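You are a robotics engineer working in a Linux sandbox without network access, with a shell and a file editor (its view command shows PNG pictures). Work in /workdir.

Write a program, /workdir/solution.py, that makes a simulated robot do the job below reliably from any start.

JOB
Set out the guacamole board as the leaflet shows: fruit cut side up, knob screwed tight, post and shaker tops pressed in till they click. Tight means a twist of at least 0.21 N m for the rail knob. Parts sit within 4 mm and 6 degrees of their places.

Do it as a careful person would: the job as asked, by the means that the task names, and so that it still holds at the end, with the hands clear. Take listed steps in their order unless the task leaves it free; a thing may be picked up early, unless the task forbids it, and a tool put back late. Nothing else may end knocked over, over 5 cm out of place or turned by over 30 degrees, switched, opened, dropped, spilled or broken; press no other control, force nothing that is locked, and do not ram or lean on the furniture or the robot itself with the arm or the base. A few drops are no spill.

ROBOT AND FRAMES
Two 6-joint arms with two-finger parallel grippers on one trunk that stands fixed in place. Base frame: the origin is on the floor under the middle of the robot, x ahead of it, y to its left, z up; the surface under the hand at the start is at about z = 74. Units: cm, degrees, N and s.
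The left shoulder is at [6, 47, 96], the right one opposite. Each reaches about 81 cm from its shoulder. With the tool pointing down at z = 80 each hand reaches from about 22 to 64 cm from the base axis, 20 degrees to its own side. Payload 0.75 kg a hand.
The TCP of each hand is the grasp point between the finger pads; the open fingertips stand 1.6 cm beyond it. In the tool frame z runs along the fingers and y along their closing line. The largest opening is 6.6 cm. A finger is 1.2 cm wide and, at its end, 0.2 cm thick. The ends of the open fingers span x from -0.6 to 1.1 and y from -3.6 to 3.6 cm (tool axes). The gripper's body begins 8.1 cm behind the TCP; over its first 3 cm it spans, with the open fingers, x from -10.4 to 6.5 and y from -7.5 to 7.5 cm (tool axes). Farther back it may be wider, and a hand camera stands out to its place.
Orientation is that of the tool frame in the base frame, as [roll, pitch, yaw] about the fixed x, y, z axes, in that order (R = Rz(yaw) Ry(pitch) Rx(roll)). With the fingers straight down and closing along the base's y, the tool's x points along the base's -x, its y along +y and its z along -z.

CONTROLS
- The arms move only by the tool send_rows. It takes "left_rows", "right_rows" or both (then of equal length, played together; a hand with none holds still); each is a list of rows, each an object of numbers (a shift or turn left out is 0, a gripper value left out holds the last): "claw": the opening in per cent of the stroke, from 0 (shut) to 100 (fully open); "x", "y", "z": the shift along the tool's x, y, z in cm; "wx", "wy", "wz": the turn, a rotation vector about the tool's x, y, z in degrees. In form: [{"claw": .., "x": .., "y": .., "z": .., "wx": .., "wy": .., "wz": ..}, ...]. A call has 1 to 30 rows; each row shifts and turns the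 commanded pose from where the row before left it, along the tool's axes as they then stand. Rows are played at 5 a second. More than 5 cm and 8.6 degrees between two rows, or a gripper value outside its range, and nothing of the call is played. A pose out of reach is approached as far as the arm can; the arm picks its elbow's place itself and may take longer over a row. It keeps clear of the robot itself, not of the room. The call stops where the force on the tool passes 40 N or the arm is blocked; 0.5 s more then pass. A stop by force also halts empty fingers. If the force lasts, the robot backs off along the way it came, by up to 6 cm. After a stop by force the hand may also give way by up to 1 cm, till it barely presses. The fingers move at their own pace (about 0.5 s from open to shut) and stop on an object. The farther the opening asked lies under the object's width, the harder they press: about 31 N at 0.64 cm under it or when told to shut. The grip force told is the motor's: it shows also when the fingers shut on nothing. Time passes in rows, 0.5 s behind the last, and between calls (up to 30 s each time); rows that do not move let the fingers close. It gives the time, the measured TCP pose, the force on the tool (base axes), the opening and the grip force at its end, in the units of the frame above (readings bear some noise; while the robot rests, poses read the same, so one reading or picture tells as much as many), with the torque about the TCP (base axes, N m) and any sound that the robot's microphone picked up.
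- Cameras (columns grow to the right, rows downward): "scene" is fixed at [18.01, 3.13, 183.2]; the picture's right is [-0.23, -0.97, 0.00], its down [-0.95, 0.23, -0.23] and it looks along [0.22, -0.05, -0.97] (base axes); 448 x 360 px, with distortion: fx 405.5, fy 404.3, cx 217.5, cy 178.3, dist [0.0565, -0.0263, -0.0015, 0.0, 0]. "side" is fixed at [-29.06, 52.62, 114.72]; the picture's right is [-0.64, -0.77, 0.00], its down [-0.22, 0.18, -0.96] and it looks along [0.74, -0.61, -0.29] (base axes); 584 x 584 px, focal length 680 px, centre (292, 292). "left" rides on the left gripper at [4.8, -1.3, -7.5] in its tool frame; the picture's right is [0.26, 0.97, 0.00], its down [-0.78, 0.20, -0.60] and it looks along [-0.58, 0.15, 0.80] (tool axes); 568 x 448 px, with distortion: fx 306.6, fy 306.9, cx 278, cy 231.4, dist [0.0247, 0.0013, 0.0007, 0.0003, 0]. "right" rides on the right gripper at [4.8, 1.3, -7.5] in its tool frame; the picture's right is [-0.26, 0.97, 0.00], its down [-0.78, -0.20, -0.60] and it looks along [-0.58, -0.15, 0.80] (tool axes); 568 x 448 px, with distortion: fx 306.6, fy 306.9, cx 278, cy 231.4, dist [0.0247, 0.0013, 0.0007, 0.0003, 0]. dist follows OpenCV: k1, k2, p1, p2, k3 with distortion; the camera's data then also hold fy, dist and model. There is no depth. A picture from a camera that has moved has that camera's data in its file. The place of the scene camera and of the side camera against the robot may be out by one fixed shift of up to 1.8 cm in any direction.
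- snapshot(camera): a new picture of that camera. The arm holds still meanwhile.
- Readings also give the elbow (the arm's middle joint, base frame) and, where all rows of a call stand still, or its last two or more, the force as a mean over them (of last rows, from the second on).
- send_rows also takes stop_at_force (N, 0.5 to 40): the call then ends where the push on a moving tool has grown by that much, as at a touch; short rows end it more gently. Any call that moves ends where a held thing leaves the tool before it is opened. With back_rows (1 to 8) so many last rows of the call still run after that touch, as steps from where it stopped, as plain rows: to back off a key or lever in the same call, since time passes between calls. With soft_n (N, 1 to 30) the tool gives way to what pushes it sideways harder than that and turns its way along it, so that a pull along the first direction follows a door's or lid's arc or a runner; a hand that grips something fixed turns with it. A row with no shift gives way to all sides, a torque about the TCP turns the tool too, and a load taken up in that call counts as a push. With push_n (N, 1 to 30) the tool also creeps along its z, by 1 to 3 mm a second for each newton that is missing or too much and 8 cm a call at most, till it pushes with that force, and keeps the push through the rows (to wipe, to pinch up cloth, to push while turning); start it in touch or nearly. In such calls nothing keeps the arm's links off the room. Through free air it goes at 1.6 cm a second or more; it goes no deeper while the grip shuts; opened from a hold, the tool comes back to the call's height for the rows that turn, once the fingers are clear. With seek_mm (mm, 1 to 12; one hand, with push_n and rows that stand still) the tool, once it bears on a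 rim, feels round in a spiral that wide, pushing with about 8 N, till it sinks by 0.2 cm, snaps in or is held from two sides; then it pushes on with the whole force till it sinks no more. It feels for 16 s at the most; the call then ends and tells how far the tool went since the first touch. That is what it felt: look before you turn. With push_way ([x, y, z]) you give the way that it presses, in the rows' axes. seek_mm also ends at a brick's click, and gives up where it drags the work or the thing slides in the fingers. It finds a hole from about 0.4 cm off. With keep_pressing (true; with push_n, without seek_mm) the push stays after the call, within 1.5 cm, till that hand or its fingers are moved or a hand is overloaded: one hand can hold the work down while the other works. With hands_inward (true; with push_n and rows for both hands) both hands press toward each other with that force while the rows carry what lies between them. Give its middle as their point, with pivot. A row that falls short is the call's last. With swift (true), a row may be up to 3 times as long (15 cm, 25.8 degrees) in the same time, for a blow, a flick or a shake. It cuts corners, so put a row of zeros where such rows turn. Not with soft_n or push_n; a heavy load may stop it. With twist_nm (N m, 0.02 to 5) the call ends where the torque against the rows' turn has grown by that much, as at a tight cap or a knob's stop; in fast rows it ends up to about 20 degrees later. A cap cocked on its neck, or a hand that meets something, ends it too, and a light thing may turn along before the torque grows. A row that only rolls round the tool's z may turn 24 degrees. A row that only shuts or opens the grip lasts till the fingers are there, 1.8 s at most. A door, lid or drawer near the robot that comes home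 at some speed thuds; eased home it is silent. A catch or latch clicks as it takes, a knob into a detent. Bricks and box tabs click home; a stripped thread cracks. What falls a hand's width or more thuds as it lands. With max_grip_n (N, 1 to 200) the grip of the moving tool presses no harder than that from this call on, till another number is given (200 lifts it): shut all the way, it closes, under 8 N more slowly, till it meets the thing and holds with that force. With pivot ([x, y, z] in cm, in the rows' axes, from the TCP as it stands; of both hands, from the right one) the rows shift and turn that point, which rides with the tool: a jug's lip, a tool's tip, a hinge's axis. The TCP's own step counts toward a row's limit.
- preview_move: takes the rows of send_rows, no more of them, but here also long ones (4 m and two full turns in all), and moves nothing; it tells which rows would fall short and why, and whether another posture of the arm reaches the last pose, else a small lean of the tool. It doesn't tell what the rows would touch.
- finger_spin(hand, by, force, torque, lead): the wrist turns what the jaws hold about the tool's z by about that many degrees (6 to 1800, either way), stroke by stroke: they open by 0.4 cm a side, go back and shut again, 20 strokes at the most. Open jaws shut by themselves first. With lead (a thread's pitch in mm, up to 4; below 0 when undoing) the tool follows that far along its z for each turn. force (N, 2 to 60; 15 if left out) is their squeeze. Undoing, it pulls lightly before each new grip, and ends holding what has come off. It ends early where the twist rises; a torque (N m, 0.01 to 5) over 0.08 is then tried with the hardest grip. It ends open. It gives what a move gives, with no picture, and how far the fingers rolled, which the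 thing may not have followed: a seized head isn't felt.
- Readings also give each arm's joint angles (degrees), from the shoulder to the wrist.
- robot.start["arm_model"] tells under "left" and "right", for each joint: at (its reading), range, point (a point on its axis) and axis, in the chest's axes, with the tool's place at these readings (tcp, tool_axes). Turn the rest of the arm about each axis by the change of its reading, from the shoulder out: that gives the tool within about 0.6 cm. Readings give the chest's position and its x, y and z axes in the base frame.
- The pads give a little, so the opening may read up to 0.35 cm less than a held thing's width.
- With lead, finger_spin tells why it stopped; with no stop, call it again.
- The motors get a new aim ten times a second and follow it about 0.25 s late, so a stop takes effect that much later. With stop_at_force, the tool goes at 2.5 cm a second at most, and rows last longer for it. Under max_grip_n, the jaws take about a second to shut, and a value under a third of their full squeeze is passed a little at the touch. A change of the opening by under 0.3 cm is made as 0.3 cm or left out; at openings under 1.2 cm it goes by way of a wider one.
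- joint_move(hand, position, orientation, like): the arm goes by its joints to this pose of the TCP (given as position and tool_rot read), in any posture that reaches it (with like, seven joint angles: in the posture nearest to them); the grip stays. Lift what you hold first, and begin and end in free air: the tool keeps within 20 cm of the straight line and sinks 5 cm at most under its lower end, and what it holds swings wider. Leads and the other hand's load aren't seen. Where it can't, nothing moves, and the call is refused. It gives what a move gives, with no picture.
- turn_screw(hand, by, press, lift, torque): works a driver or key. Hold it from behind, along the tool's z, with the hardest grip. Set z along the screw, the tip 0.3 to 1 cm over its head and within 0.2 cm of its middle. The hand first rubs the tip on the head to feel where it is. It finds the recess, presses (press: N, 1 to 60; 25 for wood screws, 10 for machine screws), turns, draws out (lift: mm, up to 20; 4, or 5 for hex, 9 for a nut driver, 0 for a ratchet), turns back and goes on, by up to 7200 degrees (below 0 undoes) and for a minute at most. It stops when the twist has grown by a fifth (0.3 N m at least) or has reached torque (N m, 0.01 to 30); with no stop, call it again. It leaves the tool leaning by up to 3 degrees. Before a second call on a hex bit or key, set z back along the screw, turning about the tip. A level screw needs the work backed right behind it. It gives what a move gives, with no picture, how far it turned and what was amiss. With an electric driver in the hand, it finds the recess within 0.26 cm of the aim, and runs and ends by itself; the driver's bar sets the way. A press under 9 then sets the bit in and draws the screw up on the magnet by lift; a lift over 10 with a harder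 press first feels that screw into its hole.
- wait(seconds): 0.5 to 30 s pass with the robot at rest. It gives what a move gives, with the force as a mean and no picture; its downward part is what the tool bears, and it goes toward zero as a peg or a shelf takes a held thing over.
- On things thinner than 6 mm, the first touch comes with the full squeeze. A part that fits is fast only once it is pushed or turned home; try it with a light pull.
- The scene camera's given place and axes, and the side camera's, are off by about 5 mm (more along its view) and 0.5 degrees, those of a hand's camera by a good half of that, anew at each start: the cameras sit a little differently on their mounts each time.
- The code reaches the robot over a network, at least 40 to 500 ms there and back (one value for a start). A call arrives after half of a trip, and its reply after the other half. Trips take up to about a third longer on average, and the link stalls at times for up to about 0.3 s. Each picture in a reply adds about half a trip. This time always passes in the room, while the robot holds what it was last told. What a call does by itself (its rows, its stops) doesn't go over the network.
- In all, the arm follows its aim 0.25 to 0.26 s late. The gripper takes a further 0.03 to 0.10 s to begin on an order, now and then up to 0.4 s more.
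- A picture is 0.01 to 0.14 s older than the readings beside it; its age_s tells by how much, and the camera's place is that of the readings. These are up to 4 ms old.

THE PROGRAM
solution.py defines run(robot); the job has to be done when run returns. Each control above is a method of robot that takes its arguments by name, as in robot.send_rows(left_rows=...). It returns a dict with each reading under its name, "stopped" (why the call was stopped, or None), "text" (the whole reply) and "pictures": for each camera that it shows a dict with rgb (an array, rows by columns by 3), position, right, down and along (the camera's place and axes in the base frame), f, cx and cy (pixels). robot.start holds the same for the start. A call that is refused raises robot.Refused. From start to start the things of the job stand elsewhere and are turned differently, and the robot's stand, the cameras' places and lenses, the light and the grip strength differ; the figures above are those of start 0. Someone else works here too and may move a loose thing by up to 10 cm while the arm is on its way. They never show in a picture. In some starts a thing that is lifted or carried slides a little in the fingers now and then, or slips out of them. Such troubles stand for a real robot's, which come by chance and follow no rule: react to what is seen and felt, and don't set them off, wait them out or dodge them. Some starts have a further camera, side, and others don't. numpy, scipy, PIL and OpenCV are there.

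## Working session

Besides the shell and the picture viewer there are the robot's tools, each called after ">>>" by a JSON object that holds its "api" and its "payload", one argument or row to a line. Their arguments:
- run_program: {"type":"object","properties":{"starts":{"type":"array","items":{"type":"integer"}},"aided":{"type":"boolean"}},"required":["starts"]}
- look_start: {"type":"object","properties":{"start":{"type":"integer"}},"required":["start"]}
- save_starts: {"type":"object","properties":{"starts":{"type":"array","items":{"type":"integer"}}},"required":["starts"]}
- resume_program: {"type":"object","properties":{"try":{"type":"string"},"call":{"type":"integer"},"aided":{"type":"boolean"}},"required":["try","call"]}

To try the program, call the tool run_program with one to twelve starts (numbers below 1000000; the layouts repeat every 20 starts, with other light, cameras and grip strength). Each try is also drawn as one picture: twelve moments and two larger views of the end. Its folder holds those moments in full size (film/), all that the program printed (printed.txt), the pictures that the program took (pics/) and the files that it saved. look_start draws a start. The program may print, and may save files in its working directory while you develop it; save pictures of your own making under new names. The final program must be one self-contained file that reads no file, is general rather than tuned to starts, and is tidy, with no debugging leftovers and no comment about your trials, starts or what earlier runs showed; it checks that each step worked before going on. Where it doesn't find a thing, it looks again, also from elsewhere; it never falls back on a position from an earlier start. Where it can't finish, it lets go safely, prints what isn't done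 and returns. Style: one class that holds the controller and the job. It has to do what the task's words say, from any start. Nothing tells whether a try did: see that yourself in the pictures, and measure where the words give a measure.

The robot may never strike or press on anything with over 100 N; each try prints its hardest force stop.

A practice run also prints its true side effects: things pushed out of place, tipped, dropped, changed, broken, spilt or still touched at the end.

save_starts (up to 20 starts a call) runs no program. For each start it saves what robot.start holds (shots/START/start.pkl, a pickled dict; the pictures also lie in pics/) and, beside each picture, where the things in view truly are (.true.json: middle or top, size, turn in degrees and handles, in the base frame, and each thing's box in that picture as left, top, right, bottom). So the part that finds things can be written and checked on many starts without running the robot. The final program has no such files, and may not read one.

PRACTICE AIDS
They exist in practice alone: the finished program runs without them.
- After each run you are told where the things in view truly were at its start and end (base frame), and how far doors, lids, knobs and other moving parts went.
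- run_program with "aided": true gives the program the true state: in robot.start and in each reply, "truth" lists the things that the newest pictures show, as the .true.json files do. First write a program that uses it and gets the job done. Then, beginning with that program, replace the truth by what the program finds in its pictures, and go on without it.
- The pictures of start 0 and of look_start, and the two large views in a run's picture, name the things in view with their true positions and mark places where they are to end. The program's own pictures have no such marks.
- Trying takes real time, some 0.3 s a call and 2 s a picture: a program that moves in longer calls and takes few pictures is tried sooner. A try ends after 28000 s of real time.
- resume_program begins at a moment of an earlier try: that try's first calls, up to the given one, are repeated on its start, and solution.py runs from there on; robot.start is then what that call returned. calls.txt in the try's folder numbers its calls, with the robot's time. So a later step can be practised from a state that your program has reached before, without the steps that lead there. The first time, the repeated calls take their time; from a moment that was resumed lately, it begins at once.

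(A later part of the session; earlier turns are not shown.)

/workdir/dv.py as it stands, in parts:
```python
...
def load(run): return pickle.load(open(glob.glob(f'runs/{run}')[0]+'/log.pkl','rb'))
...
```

```bash
cd /workdir && cat src/c_vis.py src/e_see.py
```

```text
# ---------------------------------------------------------------- pictures

def make_view(picture, camera):
    """A picture without distortion, as lightness and two hues, with its field of edge directions."""
    lens = np.array([[picture['f'], 0, picture['cx']], [0, picture.get('fy', picture['f']), picture['cy']], [0, 0, 1.]])
    rows, columns = picture['rgb'].shape[:2]
    maps = cv2.initUndistortRectifyMap(lens, np.array(picture.get('dist', np.zeros(5)), float), None, lens,
                                       (columns, rows), cv2.CV_32FC1)
    rgb = cv2.remap(cv2.GaussianBlur(np.float32(picture['rgb']), (0, 0), .8), *maps, cv2.INTER_CUBIC,
                    borderMode=cv2.BORDER_REPLICATE)
    mix = np.float32([[1 / 3, 1 / 3, 1 / 3], [1.2, -1.2, 0], [.4, .4, -.8]])
    colour = np.log(np.maximum(rgb, 0) + 12) @ mix.T
    colour[..., 0] -= np.percentile(colour[::8, ::8, 0], 65 if camera in SHOULDER else 50)
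    across, down = cv2.Sobel(colour, -1, 1, 0, scale=1 / 8), cv2.Sobel(colour, -1, 0, 1, scale=1 / 8)
    xx, yy, xy = (across**2).sum(2), (down**2).sum(2), (across * down).sum(2)
    left, _, right = np.linalg.svd(np.array([picture['right'], picture['down'], picture['along']]).T)
    pose = pose_of(picture['position'], left @ right)
    free = (np.minimum(*maps) > 3) & (maps[0] < columns - 4) & (maps[1] < rows - 4)
    return Record(lens=lens, pose=pose, told=pose, colour=colour, free=np.uint8(free), camera=camera,
                  near=camera in SHOULDER,
                  rgb=rgb if __name__ == 'lib' else None,  #DBG
                  field=np.dstack([xx - yy, 2 * xy]) / (xx + yy + .035**2)[..., None])


def likeness(colours, paint):
    """How well colours agree with a paint (0 to 1); hues that are stronger than a strong one count less."""
    if paint is None:
        return np.ones(colours.shape[:-1], np.float32)
    off = (colours - np.float32(paint)) / np.float32((.45, .16, .16))
    stronger = (off * paint > 0) & (np.abs(paint) > (9, .28, .28))
    return np.exp(-.5 * (np.where(stronger, .3 * off, off)**2).sum(-1))


def rays(view, points):
    return (points - view.pose[:3, 3]) @ view.pose[:3, :3] @ view.lens.T


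def pixels(view, points):
    ray = rays(view, points)
    return ray[..., :2] / np.maximum(ray[..., 2:], .05)


def sample(image, at, method=cv2.INTER_LINEAR):
    """An image's values at a list or a table of pixels; zero outside the image."""
    if not at.size:
        return np.zeros(at.shape[:-1] + image.shape[2:], image.dtype)
    table = np.float32(np.clip(at, -9, 9999)).reshape(len(at), -1, 2)
    return cv2.remap(image, table, None, method).reshape(at.shape[:-1] + image.shape[2:])


def trace(view, points, ways):
    """Pixels of edge points, and the edges' normals in the picture."""
    at = pixels(view, points)
    return at, unit(pixels(view, points + .01 * ways) - at) @ np.array([[0, 1], [-1, 0]])


def doubled(normals):
    return np.float32(np.c_[normals[:, 0]**2 - normals[:, 1]**2, 2 * normals.prod(1)])


def blot(mask, view, points, margin=3):
    """Takes the convex hull of points out of a mask."""
    if rays(view, points)[:, 2].max() > 1:
        hull = cv2.convexHull(np.int32(np.round(np.clip(pixels(view, points), -20000, 20000))))
        cv2.fillConvexPoly(mask, hull, 0)
        cv2.polylines(mask, [hull], True, 0, 2 * margin)


def swept(view, image, points, shifts):
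    """An image's values at points for each of many shifts: shift, point, channel."""
    ray = np.float32(rays(view, points)).T
    step = np.float32(shifts @ view.pose[:3, :3] @ view.lens.T).T[..., None]
    depth = np.maximum(ray[2] + step[2], 1)
    return cv2.remap(image, (ray[0] + step[0]) / depth, (ray[1] + step[1]) / depth, cv2.INTER_NEAREST)


def sweep(view, field, points, ways, shifts):
    """How well edges match the picture's, on average over their points, for each of many shifts."""
    if not len(points):
        return np.zeros(len(shifts))
    wanted = doubled(trace(view, points, ways)[1]).ravel() / len(points)
    return swept(view, field, points, shifts).reshape(len(shifts), -1) @ wanted


def grid(*axes):
    return np.stack(np.meshgrid(*axes, indexing='ij'), -1).reshape(-1, len(axes))


def span(half, step):
    count = int(round(half / step))
    return np.arange(-count, count + 1) * step


def nearest_edges(view, at, normals, window):
    """The offset of the likeliest edge along each normal, and how distinct that edge is (0 to 1)."""
    steps = np.arange(-window - 1, window + 1.01, .5)
    across = at[:, None] + steps[:, None] * normals[:, None]
    colours = sample(view.colour, across, cv2.INTER_CUBIC)
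    slope = norm(colours[:, 2:] - colours[:, :-2], axis=2)
    aligned = (unit(sample(view.field, across[:, 2:-2])) * doubled(normals)[:, None]).sum(2)
    aligned = np.clip((aligned - .35) / .4, 0, 1)
    steps, before, here, after = steps[2:-2], slope[:, :-2], slope[:, 1:-1], slope[:, 2:]
    merit = (here >= before) * (here > after) * aligned * here / (here + .08) * np.exp(-.8 * (steps / window)**2)
    best = np.arange(len(at)), merit.argmax(1)
    before, here, after, found = before[best], here[best], after[best], merit[best] > 0
    offsets = steps[best[1]] + .25 * (before - after) / np.minimum(before - 2 * here + after, -1e-9)
    return np.where(found, offsets, 0), found * aligned[best] * here**2 / (here**2 + .03**2)


def fit(edges_of, pose, sights, slack, centre, windows=(6, 4, 3, 2, 2)):
    """Moves a pose till its edges lie on those in the pictures.

    sights are (view, mask) pairs, and slack is the expected error of the pose as a twist about centre.
    """
    change, prior = np.zeros(6), np.diag(1 / np.square(slack))
    for window in windows:
        now, parts, total = twist(change, centre) @ pose, [], 0
        for view, mask in sights:
            points, ways = edges_of(now, view.pose[:3, 3])
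            at, normals = trace(view, points, ways)
            seen = sample(mask, at, cv2.INTER_NEAREST) > 0
            total += len(seen)
            points, at, normals = points[seen], at[seen], normals[seen]
            pull = np.c_[normals, -(normals * at).sum(1)] @ view.lens @ view.pose[:3, :3].T / rays(view, points)[:, 2:]
            parts.append(np.c_[pull, np.radians(np.cross(points - centre - change[:3], pull)),
                               np.transpose(nearest_edges(view, at, normals, window))])
        table = np.vstack(parts)
        slopes, offsets, distinct, step = table[:, :6], table[:, 6], table[:, 7], np.zeros(6)
        for scale in (.8, .6, .45, .45, .45):
            weighted = slopes.T * distinct / (1 + ((offsets - slopes @ step) / (scale * window + .4))**2)**2
            step = np.linalg.solve(weighted @ slopes + prior, weighted @ offsets - prior @ change)
        change += step
    support = (distinct * np.exp(-((offsets - slopes @ step) / 1.6)**4)).sum()
    return Record(pose=twist(change, centre) @ pose, change=change, firmness=weighted @ slopes, support=support,
                  quality=support / (len(table) + 2), seen=len(table) * len(sights) / (total + 1))


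    # ------------------------------------------------------------ finding the parts

    def known(self, *but):
        return [thing for thing in self.things if thing.pose is not None and thing not in but]

    def named(self, name):
        return [thing for thing in self.things if thing.name == name]

    def bodies(self, *but):
        """Shape and pose of all that stands on the table."""
        return [(BOARD, self.board())] + [(thing.shape, thing.pose) for thing in self.known(*but)]

    def ground(self, place):
        """The height of the board, tray or table under a place."""
        for shape, pose in self.bodies():
            if shape in (BOARD, TRAY) and (abs(carry(inv(pose), place)[:2]) < shape.corners[:, :2].max(0)).all():
                return TABLE + (THICKNESS if shape is BOARD else TRAY_FLOOR)
        return TABLE

    def unhidden(self, thing, points, eye):
        """Which points of a thing no other thing hides from the eye."""
        shown = np.ones(len(points), bool)
        if len(points):
            beams = points[:, None] + unit(eye - points)[:, None] * np.geomspace(.15, 16, 22)[:, None]
            for shape, pose in self.bodies(thing):
                local = carry(inv(pose), beams)
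                inside = ((local > shape.corners.min(0)) & (local < shape.corners.max(0))).all(2)
                if shape is not TRAY and inside.any():
                    inside[inside] = distance(shape, local[inside]) < 0
                    shown &= ~inside.any(1)
        return shown

    def edges(self, thing, pose, eye):
        points, ways = outline(thing.shape, pose, eye)
        shown = self.unhidden(thing, points, eye)
        return points[shown], ways[shown]

    def measure(self, thing, views, pose, slack, windows=(6, 4, 3, 2, 2)):
        """Fits a thing's model to pictures from a rough pose; its merit tells how well edges and colour agree."""
        found = fit(lambda now, eye: self.edges(thing, now, eye), pose, [(view, view.free) for view in views],
                    slack, middle_of(thing.shape, pose), windows)
        core, likes = carry(found.pose, thing.shape.core), [.5]
        for view in views:
            at = pixels(view, core[self.unhidden(thing, core, view.pose[:3, 3])])
            at = at[sample(view.free, at, cv2.INTER_NEAREST) > 0]
            likes.extend(likeness(sample(view.colour, at), thing.paint))
        found.like = np.mean(likes)  #DBG
        found.merit = found.quality * min(1, np.mean(likes) / .4) * found.support / (found.support + 4)
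        return found

    def candidates(self, thing, views, tiles, poses, count=3):
        """The best matches of a thing, standing in one of the poses, round some places on the table."""
        shape, ranked = thing.shape, []
        shifts = grid(*[span(3, .3) if thing.paint else span(6, .4)] * 2, [0])
        likes = [likeness(view.colour, thing.paint) * view.free for view in views]
        fields = [cv2.GaussianBlur(view.field * view.free[..., None], (0, 0), 2 if view.near else .7) for view in views]
        for tile in tiles:
            tile = np.r_[tile[:2], TABLE if shape in (TRAY, LEAFLET) else self.ground(tile)]
            sights, colour, weight = [], 0, .2
            for view, like, field in zip(views, likes, fields):
                core = carry(poses[0], shape.core) + tile
                if rays(view, tile)[2] > 4 and (not view.near or norm(view.pose[:3, 3] - tile) < 50):
                    share = swept(view, view.free, core, shifts).mean(1)
                    if share.any():
                        sights.append((view, field))
                        colour, weight = colour + swept(view, like, core, shifts).mean(1), weight + share
            colour = np.minimum(1, colour / weight / .5) * self.vacant(thing, tile + shifts)
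            for pose in poses if colour.max() > .45 else ():
                pose, score = shifted(pose, tile), 0
                for view, field in sights:
                    points, ways = outline(shape, pose, view.pose[:3, 3])
                    some = slice(None, None, 1 + len(points) // 70)
                    score = score + sweep(view, field, points[some], ways[some], shifts)
                score = score / (weight + .8) * colour
                ranked.append((score.max(), shifted(pose, shifts[score.argmax()])))
        best = []
        for _, pose in sorted(ranked, key=lambda entry: -entry[0]):
            if len(best) < count and all(norm(difference(pose, other) / (1, 1, 1, 25, 25, 25)) > 1 for other in best):
                best.append(pose)
        return best

    def vacant(self, thing, places):
        """Which places no other known thing of the same kind or size takes up."""
        free = np.ones(len(places), bool)
        for other in self.known(thing):
            if other.shape is thing.shape or (thing.paint and other.paint and other.shape is not MORTAR):
                apart = norm(places[:, :2] - middle_of(other.shape, other.pose)[:2], axis=1)
                free &= apart > .5 * (thing.shape.radius + other.shape.radius)
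        return free

    def search(self, thing, views, around=None, reach=15):
        """Looks for a thing in pictures, all over the table or around a place. True if it is found."""
        step = 5.4 if thing.paint else 11
        if around is None:
            tiles = grid(span(28, step), span(55, step), [0]) + self.board()[:3, 3]
        else:
            tiles = grid(span(reach, step), span(reach, step), [0]) + around
        found = []
        for fallen in (False, True):
            for pose in self.candidates(thing, views, tiles, stances(thing.shape, fallen), 6 if fallen else 3):
                close = [view for view in views if not view.near or norm(view.pose[:3, 3] - pose[:3, 3]) < 50]
                tilt = .3 if thing.paint is None else 8 if fallen else 3
                found.append(self.measure(thing, close, pose, [.4, .4, .25, tilt, tilt, 8]))
                found[-1].merit -= .05 * fallen
            found.sort(key=lambda entry: -entry.merit)
            if found and found[0].merit > .5:
                break
        self.last = found  #DBG
        note('search', thing.name, [(round(float(f.merit), 2), round(float(f.like), 2)) for f in found[:3]], found and found[0].pose[:3, 3])  #DBG
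        if not found or found[0].merit < .35:
            return False
        thing.pose = levelled(found[0].pose)
        return True

    def refind(self, thing, view):
        """Measures a thing anew in a close picture, and looks round its place if it is gone. True if it is found."""
        tilt = 5 if tilt_of(thing.pose) > 1 else .7
        found = self.measure(thing, [view], thing.pose, [.4, .4, .15, tilt, tilt, 4], (12, 9, 6, 4, 3, 2, 2))
        note('  refind', thing.name, found.quality, found.like, found.change)  #DBG
        if found.merit < .4 and found.quality < .55:
            return self.search(thing, [view], thing.pose[:3, 3], 11)
        thing.pose = levelled(found.pose)
        trace_things(self, view)  #DBG
        return True

    def park(self, arm):
        goal = tool_pose((12, 22 * arm.sign, 98), -50 * arm.sign)
        if norm(difference(goal, self.tool(arm))[:3]) > 5:
            self.travel(arm, goal, STROKE)

    def view_from(self, arm, place, yaw, lean):
        """A picture with the hand at a place, leaning more where the reach asks for it."""
        for extra in range(0, 40, 5):
            if self.leeway(arm, tool_pose(place, yaw, lean + extra)) > 5:
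                self.travel(arm, tool_pose(place, yaw, lean + extra), STROKE)
                return [self.look(arm)]
        return []

    def look_at(self, arm, thing, place, elevation, away=20):
        """A picture of a place from about that elevation, from a side where the hand has room and the sight is free."""
        camera = inv(arm.mount)
        tools = np.array([tool_pose((0, 0, 0), yaw, 53 - elevation + extra)
                          for yaw in range(0, 360, 10) for extra in (-8, 0, 8, 16, 24)])
        tools[:, :3, 3] = place - tools[:, :3, :3] @ carry(inv(camera), away * UP)
        costs = (np.exp(-self.leeway(arm, tools).clip(-20) / 5) + abs(np.arccos(-(tools @ arm.mount)[:, 2, 2]) - np.radians(90 - elevation)) * 4
                 + 5 * (self.intrusion(self.relief(), tools, hand_points(STROKE))[:, -1] + 1.5).clip(0)
                 + abs(joints_of(arm.side, tools) - joints_of(arm.side, self.tool(arm))).max(1) / 150)
        around = place + np.c_[circle(2, count=6), [.3] * 6]
        best = min(costs.argsort()[:20],
                   key=lambda k: costs[k] - 3 * self.unhidden(thing, around, (tools[k] @ arm.mount)[:3, 3]).mean())
        if self.leeway(arm, tools[best]) < 0:
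            return []
        self.park(self.arms[arm is self.left])
        self.travel(arm, tools[best], STROKE)
        return [self.look(arm)]

    def find_feet(self, mortar):
        """Finds how the mortar is turned; its feet only show from low down."""
        arm = min(self.arms, key=lambda arm: norm(mortar.pose[:3, 3] - SHOULDER[arm.side]))
        views = self.look_at(arm, mortar, carry(mortar.pose, UP), 18, 22)
        if views and self.refind(mortar, views[0]):
            found = [self.measure(mortar, views, mortar.pose @ level((0, 0, 0), yaw), [.1, .1, .1, 1, 1, 10])
                     for yaw in range(-60, 60, 10)]
            note('feet', [round(float(f.quality), 2) for f in found])  #DBG
            mortar.pose = levelled(max(found, key=lambda entry: entry.quality).pose)
            trace_things(self, views[0])  #DBG

    def survey(self):
        """Finds the board, gauges both arms against it, and finds the parts."""
        for arm in self.arms:
            self.find_mount(arm, make_view(self.robot.start['pictures'][arm.side], arm.side))
            self.rest(arm)
            self.park(arm)
        picture = self.robot.snapshot(camera='scene')['pictures']['scene']
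        scene, views = make_view(picture, 'scene'), []
        board = self.find_board(scene)
        self.errors[:3] = *board[:2, 3], yaw_of(board)
        for arm in self.arms[::-1]:
            for x, y, height, yaw, lean in VIEWPOINTS:
                views += self.view_from(arm, carry(self.board(), (x, y * arm.sign, height)), yaw * arm.sign, lean)
            self.park(arm)
        for view in views:
            if not view.anchored:
                view.pose = self.modelled(view.arm, view.read, self.errors) @ view.arm.mount
            else:
                view.pose = self.board() @ inv(view.board) @ view.pose
        self.scene_pose = scene.pose = self.board() @ inv(board) @ scene.pose
        trace_view(self, scene, picture, None)  #DBG
        for thing in self.things:
            self.search(thing, views + [scene])
        trace_things(self, scene)  #DBG
        self.rail_home = self.named('rail')[0].pose
```

```bash
cd /workdir && cat src/f_plan.py src/g_hand.py src/h_job.py src/dev.py; cat build.py; cat exp_j.py
```

```text
    # ------------------------------------------------------------ planning a carry

    def relief(self, *but):
        """A map of how high things reach, with one layer for each margin around them."""
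        heights, patches = np.full((700, 500), TABLE, np.float32), []
        for shape, pose in self.bodies(*but):
            for rings in (carry(pose, p.rings) for p in shape.pieces):
                for low, high in zip(rings, rings[1:]):
                    cuts = np.linspace(low, high, 2 + int(norm(high[0] - low[0]) / 1.5))
                    patches += [(pair[:, 2].max(), shape, pair) for pair in map(np.vstack, zip(cuts, cuts[1:]))]
        for top, shape, points in sorted(patches, key=lambda patch: patch[0]):
            hull = cv2.convexHull(np.int32(np.round((points[:, :2] - MAP_CORNER) / CELL)))
            cv2.fillConvexPoly(heights, hull, TABLE + TRAY_FLOOR if shape is TRAY else top)
            if shape is TRAY:
                cv2.polylines(heights, [hull], True, top, 3)
        discs = [cv2.getStructuringElement(cv2.MORPH_ELLIPSE, (2 * round(m / CELL) - 1,) * 2) for m in MARGINS]
        return np.dstack([cv2.dilate(heights, disc) for disc in discs])

    @staticmethod
    def intrusion(relief, poses, points):
        """How deep some points, carried by each of many poses, reach into each layer of the relief."""
        placed = np.float32(points @ poses[:, :3, :3].swapaxes(1, 2) + poses[:, None, :3, 3])
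        return (sample(relief, (placed[..., :2] - np.float32(MAP_CORNER)) / CELL) - placed[..., 2:]).max(1)

    @staticmethod
    def opening(width):
        return min(STROKE, width + 1.4)

    def grasp_costs(self, arm, shape, pose, relief):
        """How awkward each hold of a part is, from each of the sides that look alike."""
        grasps, widths, costs = grasps_of(shape)
        tools = pose @ grasps
        lifted = tools + 7 * np.outer((0, 0, 1, 0), (0, 0, 0, 1))
        leeway = np.minimum(self.leeway(arm, tools), self.leeway(arm, lifted) + 4)
        costs = costs + 1.5 * np.exp(-leeway.clip(0) / 7) + joints_of(arm.side, tools)[..., 3::2]**2 @ (8e-5, 3e-5)
        costs += 3 * (1 + tools[..., 2, 2])
        costs[(leeway < 1) | (abs(tools[..., 2, 1]) > .35) | (tools[..., 2, 2] > -.3)] = NEVER
        for width in set(widths.ravel()):
            some = (widths == width) & (costs < NEVER)
            if some.any():
                depths = self.intrusion(relief, tools[some], hand_points(self.opening(width)))
                costs[some] += np.clip(2 * depths, 0, 1) @ MARGIN_COSTS + NEVER * (depths[:, 0] > .8)
        return costs

    def stopovers(self, thing, relief):
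        """Poses in which a thing may be set down for a new grip: on the board's flat parts, and where the rail lay."""
        spots = [carry(self.board(), (x, y, 0)) for x, y in FLAT_SPOTS if thing.shape.radius < 3]
        spots += [carry(self.rail_home, (0, y, 0)) for y in span(10, 5)]
        poses = []
        for spot in spots:
            spot[2] = self.ground(spot)
            options = stances(thing.shape)[::2 if thing.shape.period > 90 else 1]
            if tilt_of(thing.pose) > 45 and thing.shape.height > 1.5 * thing.shape.radius:
                options += stances(thing.shape, True)[:18:2]
            options = np.array([shifted(pose, spot) for pose in options])
            poses += list(options[self.intrusion(relief, options, thing.shape.corners)[:, 2] < .2])
        return poses

    def plan(self, thing, goal):
        """The first leg of the best way to bring a thing to its goal, with as many new grips as that takes."""
        relief, poses, costs = self.relief(thing), [thing.pose, goal], []
        for more in ([], self.stopovers(thing, relief)):
            poses += more
            costs += [[self.grasp_costs(arm, thing.shape, pose, relief) for arm in self.arms]
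                      for pose in poses[len(costs):]]
            best = np.min(costs, -1)                     # pose, arm, hold
            best[1] *= 1.5
            legs = best[:, None] + best[None] + LEG_COST
            steps = legs.min((2, 3))
            onward = np.where(np.arange(len(poses)) == 1, 0, NEVER)
            for _ in range(4):
                onward = np.minimum(onward, (steps + onward).min(1))
            if onward[0] < 2 * LEG_COST:
                break
        note('plan', thing.name, onward[0], len(poses))  #DBG
        if onward[0] >= NEVER:
            return None
        to = (steps[0] + onward)[1:].argmin() + 1
        side, hold = np.unravel_index(legs[0, to].argmin(), best.shape[1:])
        grasps, widths, _ = grasps_of(thing.shape)
        grasp, last = (grasps[hold, costs[k][side][hold].argmin()] for k in (0, to))
        return Record(arm=self.arms[side], grasp=grasp, width=widths[hold, 0], final=to == 1,
                      costs=(best[0, side, hold], best[to, side, hold]),  #DBG
                      pose=poses[to], turn=last @ inv(grasp))

    # ------------------------------------------------------------ picking and placing

    def swing(self, arm, start, goal, pace):
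        """Poses from start to goal along which the joints turn evenly, while a held thing stays as level as it can."""
        first, last = joints_of(arm.side, start), joints_of(arm.side, goal)
        rough = [chain(arm.side, joints)[0] for joints in np.linspace(first, last, 5)]
        turns = np.r_[(last - first) / 1.5, [4 * norm(difference(*pair)[3:]) for pair in zip(rough, rough[1:])]]
        count = int(max(norm(goal[:3, 3] - start[:3, 3]) / pace, abs(turns).max() / 8)) + 2
        speeds = np.minimum(1, np.minimum(np.arange(count) + 1, np.arange(count)[::-1] + 1) / 2)
        shares, paths = (np.cumsum(speeds) / speeds.sum())[:, None], []
        for righting, timing in product((1, .5, 0) if arm.held else (0,), (1, 2.5, .4)):
            path = []
            for share, joints in zip(shares, first + (last - first) * shares**np.r_[1, 1, 1, [timing] * 3]):
                pose = chain(arm.side, joints)[0]
                up = pose[:3, :3] @ unit((1 - share) * start[2, :3] + share * goal[2, :3])
                turn = righting * np.degrees(np.arccos(min(up[2], 1))) * unit(np.cross(up, UP))
                path.append(twist(np.r_[0, 0, 0, turn], carry(pose, -HAND * UP)) @ pose)
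            paths.append(np.array(path))
            if self.leeway(arm, paths[-1]).min() > min(2, self.leeway(arm, start), self.leeway(arm, goal)) - 3:
                break
        return paths[-1]

    def travel(self, arm, goal, width=None):
        """Takes the hand up, over all that stands in the way, and down to the goal."""
        start, points, pace = self.tool(arm), hand_points(self.width(arm) if width is None else STROKE), 4.5
        if arm.held:
            points, pace = np.vstack([points, carry(arm.grip, arm.held.shape.points)]), 3
        path = self.swing(arm, start, goal, pace)
        poses = np.array([start] + self.line(start, *path, pace=1.5))
        clear = (poses[:, 2, 3] + self.intrusion(self.relief(arm.held), poses, points)[:, -1]).max() + 1.3
        path[:, 2, 3] = np.maximum(np.linspace(start[2, 3], goal[2, 3], len(path)), clear)
        rise = self.line(start, shifted(start, (clear - start[2, 3]) * UP), pace=pace) if clear > start[2, 3] else []
        fall = self.line(path[-1], goal, pace=pace) if clear > goal[2, 3] else []
        note(' travel', arm.side, goal[:3, 3], 'clear', clear, 'rows', len(rise), len(path), len(fall), 'leeway', self.leeway(arm, path).min())  #DBG
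        return self.follow(arm, rise + list(path) + fall, width)

    def jaws(self, arm, width, **options):
        self.send(arm, [arm.command], [width], **options)

    def pick(self, thing, leg):
        """Grips a thing as planned, checking its place on the way down. True if it is held."""
        arm, planned = leg.arm, thing.pose
        self.travel(arm, shifted(planned @ leg.grasp, 4.5 * UP), self.opening(leg.width))
        for above in (4.5, 0):
            if not self.refind(thing, self.look(arm)):
                thing.pose = None
            if thing.pose is None or norm(difference(thing.pose, planned) / (1, 1, 1, 15, 15, 15)) > 1.2:
                self.move(arm, shifted(self.tool(arm), (5 - above) * UP))
                return False
            goal = thing.pose @ leg.grasp
            note('  pick miss', difference(goal, self.tool(arm)))  #DBG
            if above:
                self.move(arm, shifted(goal, 3 * UP), goal, pace=2)
            elif norm(difference(goal, self.tool(arm))[:3]) > .15:
                self.move(arm, self.steer(arm, FINGERTIP, carry(goal, FINGERTIP) - carry(self.tool(arm), FINGERTIP)))
        self.jaws(arm, 0, max_grip_n=HOLDS[thing.shape][0])
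        note('  closed', self.width(arm), self.reading[arm.side + '_grip_force'], difference(goal, self.tool(arm)))  #DBG
        if not -.8 < self.width(arm) - leg.width < .6:
            self.let_go(arm, leg.width)
            return False
        arm.held, arm.grip = thing, inv(self.tool(arm)) @ thing.pose
        arm.grip[1, 3] -= (arm.grip @ leg.grasp)[1, 3]
        return True

    def let_go(self, arm, width):
        self.jaws(arm, self.opening(width) - .3)
        arm.held = None
        self.move(arm, shifted(self.tool(arm), 4.5 * UP), pace=2)

    def line_up(self, arm, place, entry, within):
        """Brings the held thing's foot over a place (in the board's frame), looking till it is there."""
        thing = arm.held
        self.travel(arm, shifted(self.board() @ place, (entry + .8) * UP) @ inv(arm.grip))
        for attempt in range(3):
            self.look(arm)
            goal = shifted(self.board() @ place, (entry + .7) * UP)
            miss = difference(goal, thing.pose)
            miss[5] *= thing.shape.period > 0
            note('  line up', miss)  #DBG
            if abs(miss[:3]).max() > .4 or norm(miss[3:]) > 2:
                self.move(arm, twist(miss, thing.pose[:3, 3]) @ self.tool(arm), pace=1)
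            if abs(miss[:3]).max() < 1 and norm(miss[3:]) < 6:
                break
        self.settle(arm, arm.grip[:3, 3], goal[:3, 3] - .7 * UP, within)

    def feel_in(self, arm, force):
        down = -self.tool(arm)[2, :3]
        self.call('send_rows', **{arm.side + '_rows': [{'x': 0}] * 2}, push_n=force, seek_mm=4, push_way=down.tolist())
        self.rest(arm)
        self.doubt[:3, :3] += np.diag([.05, .05, .1])**2

    # ------------------------------------------------------------ the job

    def bring(self, thing, place, entry, force):
        for _ in range(5):
            if thing.pose is None:
                return
            if thing.shape is MORTAR:
                self.find_feet(thing)
                note_truth(self, thing); note('   yaw', yaw_of(inv(self.board()) @ thing.pose))  #DBG
            leg = self.plan(thing, self.board() @ place)
            if leg is None:
                return
            arm = leg.arm
            note('LEG', thing.name, arm.side, leg.final, 'lean', np.degrees(np.arcsin(-leg.grasp[2, 0])))  #DBG
            self.park(self.arms[arm is self.left])
            target = inv(self.board()) @ leg.pose @ leg.turn
            if not self.pick(thing, leg):
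                continue
            self.line_up(arm, target, entry if leg.final else 0, .1 if leg.final else .4)
            self.seat(thing, arm, target, leg.final, entry, force)
            self.let_go(arm, leg.width)
            view = self.look(arm)
            found = self.measure(thing, [view], thing.pose, [.3, .3, .2, 4, 4, 4], (12, 9, 6, 4, 3, 2, 2))
            thing.pose = found.pose
            trace_things(self, view)  #DBG
            note('  SET', thing.name, leg.final, found.quality, difference(inv(self.board()) @ thing.pose, target))  #DBG
            note_truth(self, thing)  #DBG
            thing.pose = levelled(found.pose)
            if leg.final:
                return

    def seat(self, thing, arm, target, final, entry, force):
        foot, floor = arm.grip[:3, 3], (self.board() @ target)[:3, 3]
        if final and force:
            self.lower(arm, foot, floor[2] + entry - .2)
            note('  entered', difference(inv(self.board()) @ thing.pose, target))  #DBG
            self.feel_in(arm, force)
        else:
            if final and entry > 2:
                self.lower(arm, foot, floor[2] + entry - .6)
                self.move(arm, shifted(self.tool(arm), floor + .5 * UP - thing.pose[:3, 3]), pace=1.5)
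                self.settle(arm, foot, floor, .15)
            self.lower(arm, foot, floor[2] - .2)
        note('  down', difference(inv(self.board()) @ thing.pose, target))  #DBG

    def stroke_for(self, knob):
        """The arm and the tool poses (in the knob's frame) of the longest easy clockwise turn about the knob."""
        grasps, relief, strokes = grasps_of(KNOB)[0], self.relief(knob), []
        for arm in self.arms:
            costs = self.grasp_costs(arm, KNOB, knob.pose, relief)
            worst = costs
            for count in range(1, 13):
                worst = np.maximum(worst, np.roll(costs, count, 1))
                hold, side = np.unravel_index(worst.argmin(), worst.shape)
                strokes.append((worst.min() + 30 / count, arm, grasps[hold, side], 10 * count))
        return min(strokes, key=lambda stroke: stroke[0])[1:]

    def screw(self, knob):
        """Turns the knob down stroke by stroke with a light grip, then tightens it with a firm one."""
        def turned(angle):
            return self.board() @ level((RAIL_X, 0, height), -angle) @ grasp

        height = knob.pose[2, 3] - TABLE - THICKNESS
        knob.pose = self.board() @ level((RAIL_X, 0, height))
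        arm, grasp, sweep_angle = self.stroke_for(knob)
        note('STROKE', arm.side, sweep_angle, 'lean', np.degrees(np.arcsin(-grasp[2, 0])))  #DBG
        self.park(self.arms[arm is self.left])
        self.travel(arm, shifted(turned(0), 3 * UP), 5)
        self.move(arm, turned(0), pace=1.5)
        angles = np.linspace(0, sweep_angle, int(sweep_angle / 7.5) + 2)
        for count in range(30):
            if count % 2 == 0:
                view = self.look(arm)
                found = self.measure(knob, [view], knob.pose, [.1, .1, .3, 1, 1, 1], (9, 6, 4, 3, 2, 2))
                knob.pose = found.pose
                height = np.clip(knob.pose[2, 3] - TABLE - THICKNESS, 3.55, 4.4)
                note('  knob', found.quality, (inv(self.board()) @ knob.pose)[:3, 3]); note_truth(self, knob)  #DBG
            self.jaws(arm, 0, max_grip_n=10)
            note('   grip at', difference(turned(0), self.tool(arm)), self.width(arm), self.reading[arm.side + '_torque'])  #DBG
            free = self.follow(arm, [shifted(turned(angle), -.2 * UP) for angle in angles[1:]], twist_nm=.15)
            now = -yaw_of(self.tool(arm) @ inv(turned(0)))
            note('   turned', now, difference(turned(now), self.tool(arm)), self.width(arm), self.reading[arm.side + '_torque'], self.reading[arm.side + '_contact_force'])  #DBG
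            self.jaws(arm, 5)
            self.follow(arm, [turned(angle) for angle in angles[angles < max(now - 1, 1)][::-1]])
            if not free and height < 3.75:
                break
        for _ in range(2):
            self.jaws(arm, 0, max_grip_n=200)
            free = self.follow(arm, [turned(angle) for angle in np.arange(1, 30) * 1.5], twist_nm=.35)
            now = -yaw_of(self.tool(arm) @ inv(turned(0)))
            note('   tight', now, difference(turned(now), self.tool(arm)), self.width(arm), self.reading[arm.side + '_torque'], self.reading[arm.side + '_contact_force'])  #DBG
            self.jaws(arm, 5)
            self.move(arm, turned(0))
        self.let_go(arm, 4)
        rail = self.named('rail')[0]
        for view in self.look_at(arm, rail, carry(self.board(), (4, 0, 2)), 45, 22):
            self.refind(rail, view)
            note('  RAIL', difference(inv(self.board()) @ rail.pose, level((RAIL_X, 0, 2.35)))); note_truth(self, rail); note_truth(self, knob)  #DBG

    def work(self):
        steps = [('post', (RAIL_X, 0, -1), 1, 25), ('rail', (RAIL_X, 0, 2.35), 1.1, 10), ('knob', (RAIL_X, 0, 4.3), .4, 0)]
        steps += [(name, (RAIL_X, y, 0), 3.55, 0) for name, y in CUP_Y.items()]
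        steps += [('mortar', (*MORTAR_AT, -.6), .6, 0), ('pestle', (*PESTLE_AT, -1), 1, 0)]
        steps += [(name, (*at, -.8), .8, 0) for name, at in POT_AT.items()]
        steps += [('shaker top', (*at, 2.7), .7, 25) for at in POT_AT.values()]
        steps += [('lime', (*at, -1), 1, 0) for at in LIME_AT] + [('avocado', (*at, -1), 1, 0) for at in AVOCADO_AT]
        for name, at, entry, force in steps[sum(thing.done for thing in self.things):]:
            checkpoint(self, name)  #DBG
            thing = [thing for thing in self.named(name) if not thing.done][0]
            if thing.pose is None or norm(thing.pose[:3, 3] - carry(self.board(), at)) > 1:
                self.bring(thing, level(at), entry, force)
            if name == 'knob':
                checkpoint(self, 'screw')  #DBG
                self.screw(thing)
            thing.done = True


def run(robot):
    Job(robot).run()


# ======== development only
import pickle as _pk, time as _tm, traceback as _tb, os as _os
_LOG = Record(out=None, calls=0, time=0., moves=[], views=[], t0=_tm.time(), truth=None)
np.set_printoptions(suppress=True, precision=2, linewidth=220)


def note(*a):
    s = ' '.join(f'{x:.2f}' if isinstance(x, (float, np.floating)) else str(x) for x in a)
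    print(f'[{_LOG.calls} {_LOG.time:.0f}s]', s, file=_LOG.out, flush=True)


def trace_move(arm, aim, run, err, weight, miss, last):
    _LOG.moves.append(dict(call=_LOG.calls, side=arm.side, aim=aim, run=run, err=err, weight=weight, miss=miss, last=last, heading=arm.heading.copy(), held=arm.held.name if arm.held else None))


def _things(job):
    return [{k: (v.copy() if isinstance(v, np.ndarray) else v) for k, v in vars(t).items() if not isinstance(v, Record)} for t in job.things]


def trace_view(job, view, picture, arm):
    if _LOG.out is None: return
    p = {k: v for k, v in picture.items() if k != 'rgb'}
    p['png'] = cv2.imencode('.jpg', picture['rgb'], [cv2.IMWRITE_JPEG_QUALITY, 97, cv2.IMWRITE_JPEG_SAMPLING_FACTOR, cv2.IMWRITE_JPEG_SAMPLING_FACTOR_444])[1]
    view.entry = dict(call=_LOG.calls, side=arm.side if arm else 'scene', picture=p, pose=view.pose, board=job.board(), errors=job.errors.copy(),
                      width=job.width(arm) if arm else None, mount=arm.mount if arm else None, read=arm.read if arm else None, anchored=getattr(view, 'anchored', None),
                      things=_things(job), truth=_LOG.truth, held=arm.held.name if arm and arm.held else None)
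    _LOG.views.append(view.entry)


def trace_things(job, view):
    if hasattr(view, 'entry'): view.entry['things'] = _things(job)


class _Proxy:
    def __init__(s, robot):
        s.r, s.start, s.Refused = robot, robot.start, robot.Refused

    def __getattr__(s, name):
        def f(**kw):
            r = getattr(s.r, name)(**kw)
            _LOG.calls += 1
            _LOG.time = r.get('time', _LOG.time)
            _LOG.truth = r.get('truth', _LOG.truth)
            extra = {k: v for k, v in r.items() if not k.startswith(('left_', 'right_', 'chest', 'left joints', 'right joints')) and k not in ('text', 'truth', 'pictures', 'time', 'taken', 'stopped', 'stops so far')}
            if extra: note('   EXTRA', name, extra)
            return r
        return f


def run(robot):
    _LOG.out = open('out.txt', 'w')
    _LOG.truth = robot.start.get('truth')
    try:
        _main(_Proxy(robot))
    except Exception:
        note(_tb.format_exc()); print('CRASH', _tb.format_exc()[-300:])
    finally:
        note('real', _tm.time() - _LOG.t0, 'cpu', _tm.process_time(), 'MB', __import__('resource').getrusage(0).ru_maxrss // 1024)
        _pk.dump(dict(moves=_LOG.moves, views=_LOG.views), open('log.pkl', 'wb'))


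def checkpoint(job, label):
    r = job.call('wait', seconds=.5)
    plain = lambda o: {k: v for k, v in vars(o).items() if isinstance(v, (np.ndarray, float, int, str, bool, type(None)))}
    _pk.dump(dict(job=plain(job), things=[plain(t) for t in job.things], arms=[plain(a) for a in job.arms], calls=_LOG.calls,
                  held=[a.held and job.things.index(a.held) for a in job.arms]), open(_key(r), 'wb'))
    note('CHECKPOINT', label)


def _key(r):
    return '/workdir/states/%.1f_%.0f_%.0f.pkl' % (r['time'], r['left_position'][0], r['right_position'][0])


def restore(robot):
    job = Job.__new__(Job)
    if robot.start['time'] < 1:
        job.__init__(robot); job.survey(); return job
    now = robot.start; robot.start = _pk.load(open('/workdir/shots/0/start.pkl', 'rb')); job.__init__(robot); job.reading = now
    d = _pk.load(open(_key(now), 'rb')); _LOG.calls = d['calls']
    for o, v in zip([job] + job.things + job.arms, [d['job']] + d['things'] + d['arms']): vars(o).update(v)
    for a, h in zip(job.arms, d['held']): a.held = h and job.things[h]
    return job


def _main(robot):
    restore(robot).work()


def note_truth(job, thing):
    T = _LOG.truth or []
    b = [t for t in T if t['name'] == 'guacamole board']
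    C = [t for t in T if thing.name in t['name'] and (thing.name != 'rail' or t['name'] == 'cup rail')]
    if b and C:
        B = level((*b[0]['centre'][:2], 76.35), np.clip(yaw_of(job.board()), b[0]['yaw'] + 89.5, b[0]['yaw'] + 90.5))
        t = min(C, key=lambda t: norm(np.array(t['centre']) - thing.pose[:3, 3]))
        note('  TRUTH', t['name'], carry(inv(B), t['centre']), 'foot', t['foot_top_z'][0] - 76.35, 'yaw', t['yaw'] - b[0]['yaw'], 'tilt', t['tilt'], 'board', b[0]['centre'], b[0]['yaw'])
#!/usr/bin/env python3
import sys,glob
src=''.join(open(f).read() for f in sorted(glob.glob('/workdir/src/?_*.py')))
dev=src+open('/workdir/src/dev.py').read()
open('/workdir/lib.py','w').write(dev)
if 'final' in sys.argv:
    out=''.join(l for l in src.splitlines(True) if not l.rstrip().endswith('#DBG'))
else:
    out=dev+''.join('\n\n'+open(f).read() for f in sys.argv[1:] if f!='lib')
compile(out,'solution.py','exec')
if 'lib' not in sys.argv: open('/workdir/solution.py','w').write(out)
def _main(robot):
    j=Job(robot); k=int(_os.getcwd().split('start')[-1]); a=j.right; j.errors[:3]=50,-8,0
    for b in j.arms: j.rest(b)
    j.park(j.left)
    goal=[tool_pose((47,-18,88),30,0),tool_pose((55,-12,88),0,25)][k%2]
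    D=[]
    def go(tag,cmds):
        j.send(a,[chain('right',c)[0] for c in cmds]); D.append((tag,np.array(cmds),joints_of('right',a.read),np.array(j.reading['right_joint angles']),np.array(j.reading['right_contact_force'])))
    def fresh():
        j.move(a,shifted(goal,np.r_[rng.normal(size=2)*3,4])); j.move(a,goal); c=joints_of('right',a.command); D.append(('fresh',c[None],joints_of('right',a.read),np.array(j.reading['right_joint angles']),np.zeros(3))); return c
    def centre():
        q=joints_of('right',a.read); return q+j.lead(a,q,np.zeros(6))
    rng=np.random.default_rng(k); E=np.eye(6); mode=k//2
    if mode==0:   # slow ramps, one joint at a time, from centred
        for jt,st in ((2,.2),(0,.08),(4,.12),(1,.25)):
            fresh(); c=centre(); go('centre',[c])
            for s in [1]*9+[-1]*14:
                c=c+s*st*E[jt]; go(f'ramp{jt}',[c])
    if mode==1:   # shoulder alone, with or without centring
        for n in range(16):
            c=fresh()
            if n%2: c=centre(); go('centre',[c])
            q=joints_of('right',a.read); c[1]=(q+j.lead(a,q,E[1]))[1]
            go(f'lower{n%2}',[c+s*E[1] for s in (.3,.6,.9)]); go('stay',[c+.9*E[1]]*3)
    if mode==2:   # dither
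        for n in range(10):
            fresh(); aim=joints_of('right',goal); c=aim+j.lead(a,aim,np.zeros(6)); amp=j.lead(a,aim,np.ones(6))-j.lead(a,aim,np.zeros(6))+np.array([.05,0,0,.2,.2,.1])
            for _ in range(3):
                go('dither',[c+amp*s for s in (1.5,-1.35,1.2,-1.05,.9,-.7,.4,0)]); c=c+(aim-joints_of('right',a.read))
    _pk.dump(D,open('j.pkl','wb'))
```

```bash
cd /workdir && cat > cal/j1.py <<'E'
import pickle,numpy as np
from lib import *
np.set_printoptions(suppress=True,precision=2,linewidth=200)
for k in (0,1):
    D=pickle.load(open(f'runs/015_start{k}/j.pkl','rb'))
    print('start',k)
    for tag in ('ramp2','ramp0','ramp4','ramp1'):
        jt=int(tag[-1])
        idx=[i for i,d in enumerate(D) if d[0]==tag]
        q0=D[idx[0]-1][2]
        print(tag,'fresh cmd-q',(D[idx[0]-2][1][-1]-D[idx[0]-2][2]),'centre moved',q0-D[idx[0]-2][2])
        print('  cmd ',np.array([D[i][1][-1][jt]-q0[jt] for i in [idx[0]-1]+idx]))
        print('  meas',np.array([D[i][2][jt]-q0[jt] for i in [idx[0]-1]+idx]))
        print('  others max',np.abs(np.array([D[i][2]-q0 for i in idx])).max(0))
E
./py cal/j1.py
```

```text
start 0
ramp2 fresh cmd-q [ 0.24 -0.55  0.04  0.11 -0.2   0.1 ] centre moved [ 0.04  0.05 -0.01  0.01  0.06  0.04]
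  cmd  [-0.5 -0.3 -0.1  0.1  0.3  0.5  0.7  0.9  1.1  1.3  1.1  0.9  0.7  0.5  0.3  0.1 -0.1 -0.3 -0.5 -0.7 -0.9 -1.1 -1.3 -1.5]
  meas [ 0.   -0.01  0.02  0.33  0.4   0.59  1.12  1.01  1.64  1.74  1.77  1.79  1.53  1.45  1.26  1.11  0.96  0.58  0.49  0.12  0.03 -0.4  -0.55 -0.48]
  others max [0.07 0.19 1.79 0.29 0.42 0.09]
ramp0 fresh cmd-q [ 0.09 -1.96  0.01 -0.09 -0.14  0.13] centre moved [-0.01 -0.06  0.13  0.   -0.07 -0.01]
  cmd  [-0.01  0.07  0.15  0.23  0.31  0.39  0.47  0.55  0.63  0.71  0.63  0.55  0.47  0.39  0.31  0.23  0.15  0.07 -0.01 -0.09 -0.17 -0.25 -0.33 -0.41]
  meas [ 0.    0.05  0.06  0.05  0.19  0.2   0.2   0.33  0.42  0.52  0.56  0.53  0.52  0.53  0.5   0.46  0.4   0.36  0.33  0.26  0.03 -0.03 -0.06 -0.06]
  others max [0.56 0.1  0.32 0.2  0.53 0.14]
ramp4 fresh cmd-q [-0.31 -0.75  0.24  0.2  -0.26 -0.69] centre moved [-0.01  0.07 -0.02  0.12  0.04 -0.04]
  cmd  [-0.05  0.07  0.19  0.31  0.43  0.55  0.67  0.79  0.91  1.03  0.91  0.79  0.67  0.55  0.43  0.31  0.19  0.07 -0.05 -0.17 -0.29 -0.41 -0.53 -0.65]
  meas [ 0.    0.   -0.15  0.48  0.49  0.38  0.39  0.93  0.94  0.97  0.98  1.01  1.04  0.85  0.85  0.16  0.16  0.04  0.3   0.31 -0.34 -0.34 -0.35 -0.35]
  others max [0.02 0.13 0.17 0.24 1.04 0.08]
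ramp1 fresh cmd-q [-0.17 -2.1   0.26 -0.09 -0.12  0.42] centre moved [-0.   -0.08  0.12  0.01  0.06  0.1 ]
  cmd  [-1.21 -0.96 -0.71 -0.46 -0.21  0.04  0.29  0.54  0.79  1.04  0.79  0.54  0.29  0.04 -0.21 -0.46 -0.71 -0.96 -1.21 -1.46 -1.71 -1.96 -2.21 -2.46]
  meas [ 0.   -0.    0.02  0.19  0.23  0.46  0.54  1.06  1.2   1.52  1.48  1.51  1.56  1.5   1.51  1.5   1.36  0.94  0.82  0.4   0.22  0.26 -0.42 -0.48]
  others max [0.04 1.56 0.19 0.18 0.35 0.14]
start 1
ramp2 fresh cmd-q [-0.42 -2.08 -0.37 -0.31 -0.33  0.12] centre moved [ 0.02 -0.11  0.69 -0.12 -0.4   0.24]
  cmd  [-1.36 -1.16 -0.96 -0.76 -0.56 -0.36 -0.16  0.04  0.24  0.44  0.24  0.04 -0.16 -0.36 -0.56 -0.76 -0.96 -1.16 -1.36 -1.56 -1.76 -1.96 -2.16 -2.36]
  meas [ 0.    0.17  0.05 -0.02  0.11  0.09  0.37  0.56  0.57  0.59  0.62  0.56  0.63  0.25  0.38 -0.05 -0.08 -0.67 -0.55 -0.84 -1.32 -1.53 -1.58 -1.78]
  others max [0.06 0.08 1.78 0.42 1.04 0.35]
ramp0 fresh cmd-q [ 0.25 -0.3  -1.4  -0.29  0.02  0.13] centre moved [-0.01  0.04 -0.02 -0.02  0.15  0.1 ]
  cmd  [-0.03  0.05  0.13  0.21  0.29  0.37  0.45  0.53  0.61  0.69  0.61  0.53  0.45  0.37  0.29  0.21  0.13  0.05 -0.03 -0.11 -0.19 -0.27 -0.35 -0.43]
  meas [ 0.    0.02  0.01 -0.01  0.02  0.06  0.1   0.15  0.21  0.23  0.25  0.26  0.27  0.27  0.31  0.31  0.32  0.31  0.3   0.22  0.21  0.17  0.08 -0.03]
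  others max [0.32 0.19 0.31 0.13 0.37 0.23]
ramp4 fresh cmd-q [ 0.27 -2.38  0.08  0.02 -0.4   0.02] centre moved [ 0.   -0.09  0.18 -0.03 -0.22  0.04]
  cmd  [ 0.19  0.31  0.43  0.55  0.67  0.79  0.91  1.03  1.15  1.27  1.15  1.03  0.91  0.79  0.67  0.55  0.43  0.31  0.19  0.07 -0.05 -0.17 -0.29 -0.41]
  meas [ 0.    0.01  0.01  0.59  0.5   0.51  1.35  1.39  1.44  1.43  1.5   1.74  0.76  1.01  1.02  0.4   0.81  1.08 -0.05  0.18  0.4   0.68 -0.28 -0.29]
  others max [0.05 0.07 0.61 0.17 1.74 0.2 ]
ramp1 fresh cmd-q [-0.42 -0.43 -0.23  0.01 -0.06 -0.64] centre moved [-0.01  0.02  0.08 -0.    0.05  0.02]
  cmd  [-1.43 -1.18 -0.93 -0.68 -0.43 -0.18  0.07  0.32  0.57  0.82  0.57  0.32  0.07 -0.18 -0.43 -0.68 -0.93 -1.18 -1.43 -1.68 -1.93 -2.18 -2.43 -2.68]
  meas [ 0.    0.07  0.04  0.01  0.06  0.24  0.55  0.74  0.82  1.26  1.38  1.34  1.33  1.33  1.41  1.39  1.24  1.07  0.86  0.64  0.27  0.11 -0.19 -0.33]
  others max [0.04 1.41 0.45 0.37 0.61 0.31]
```

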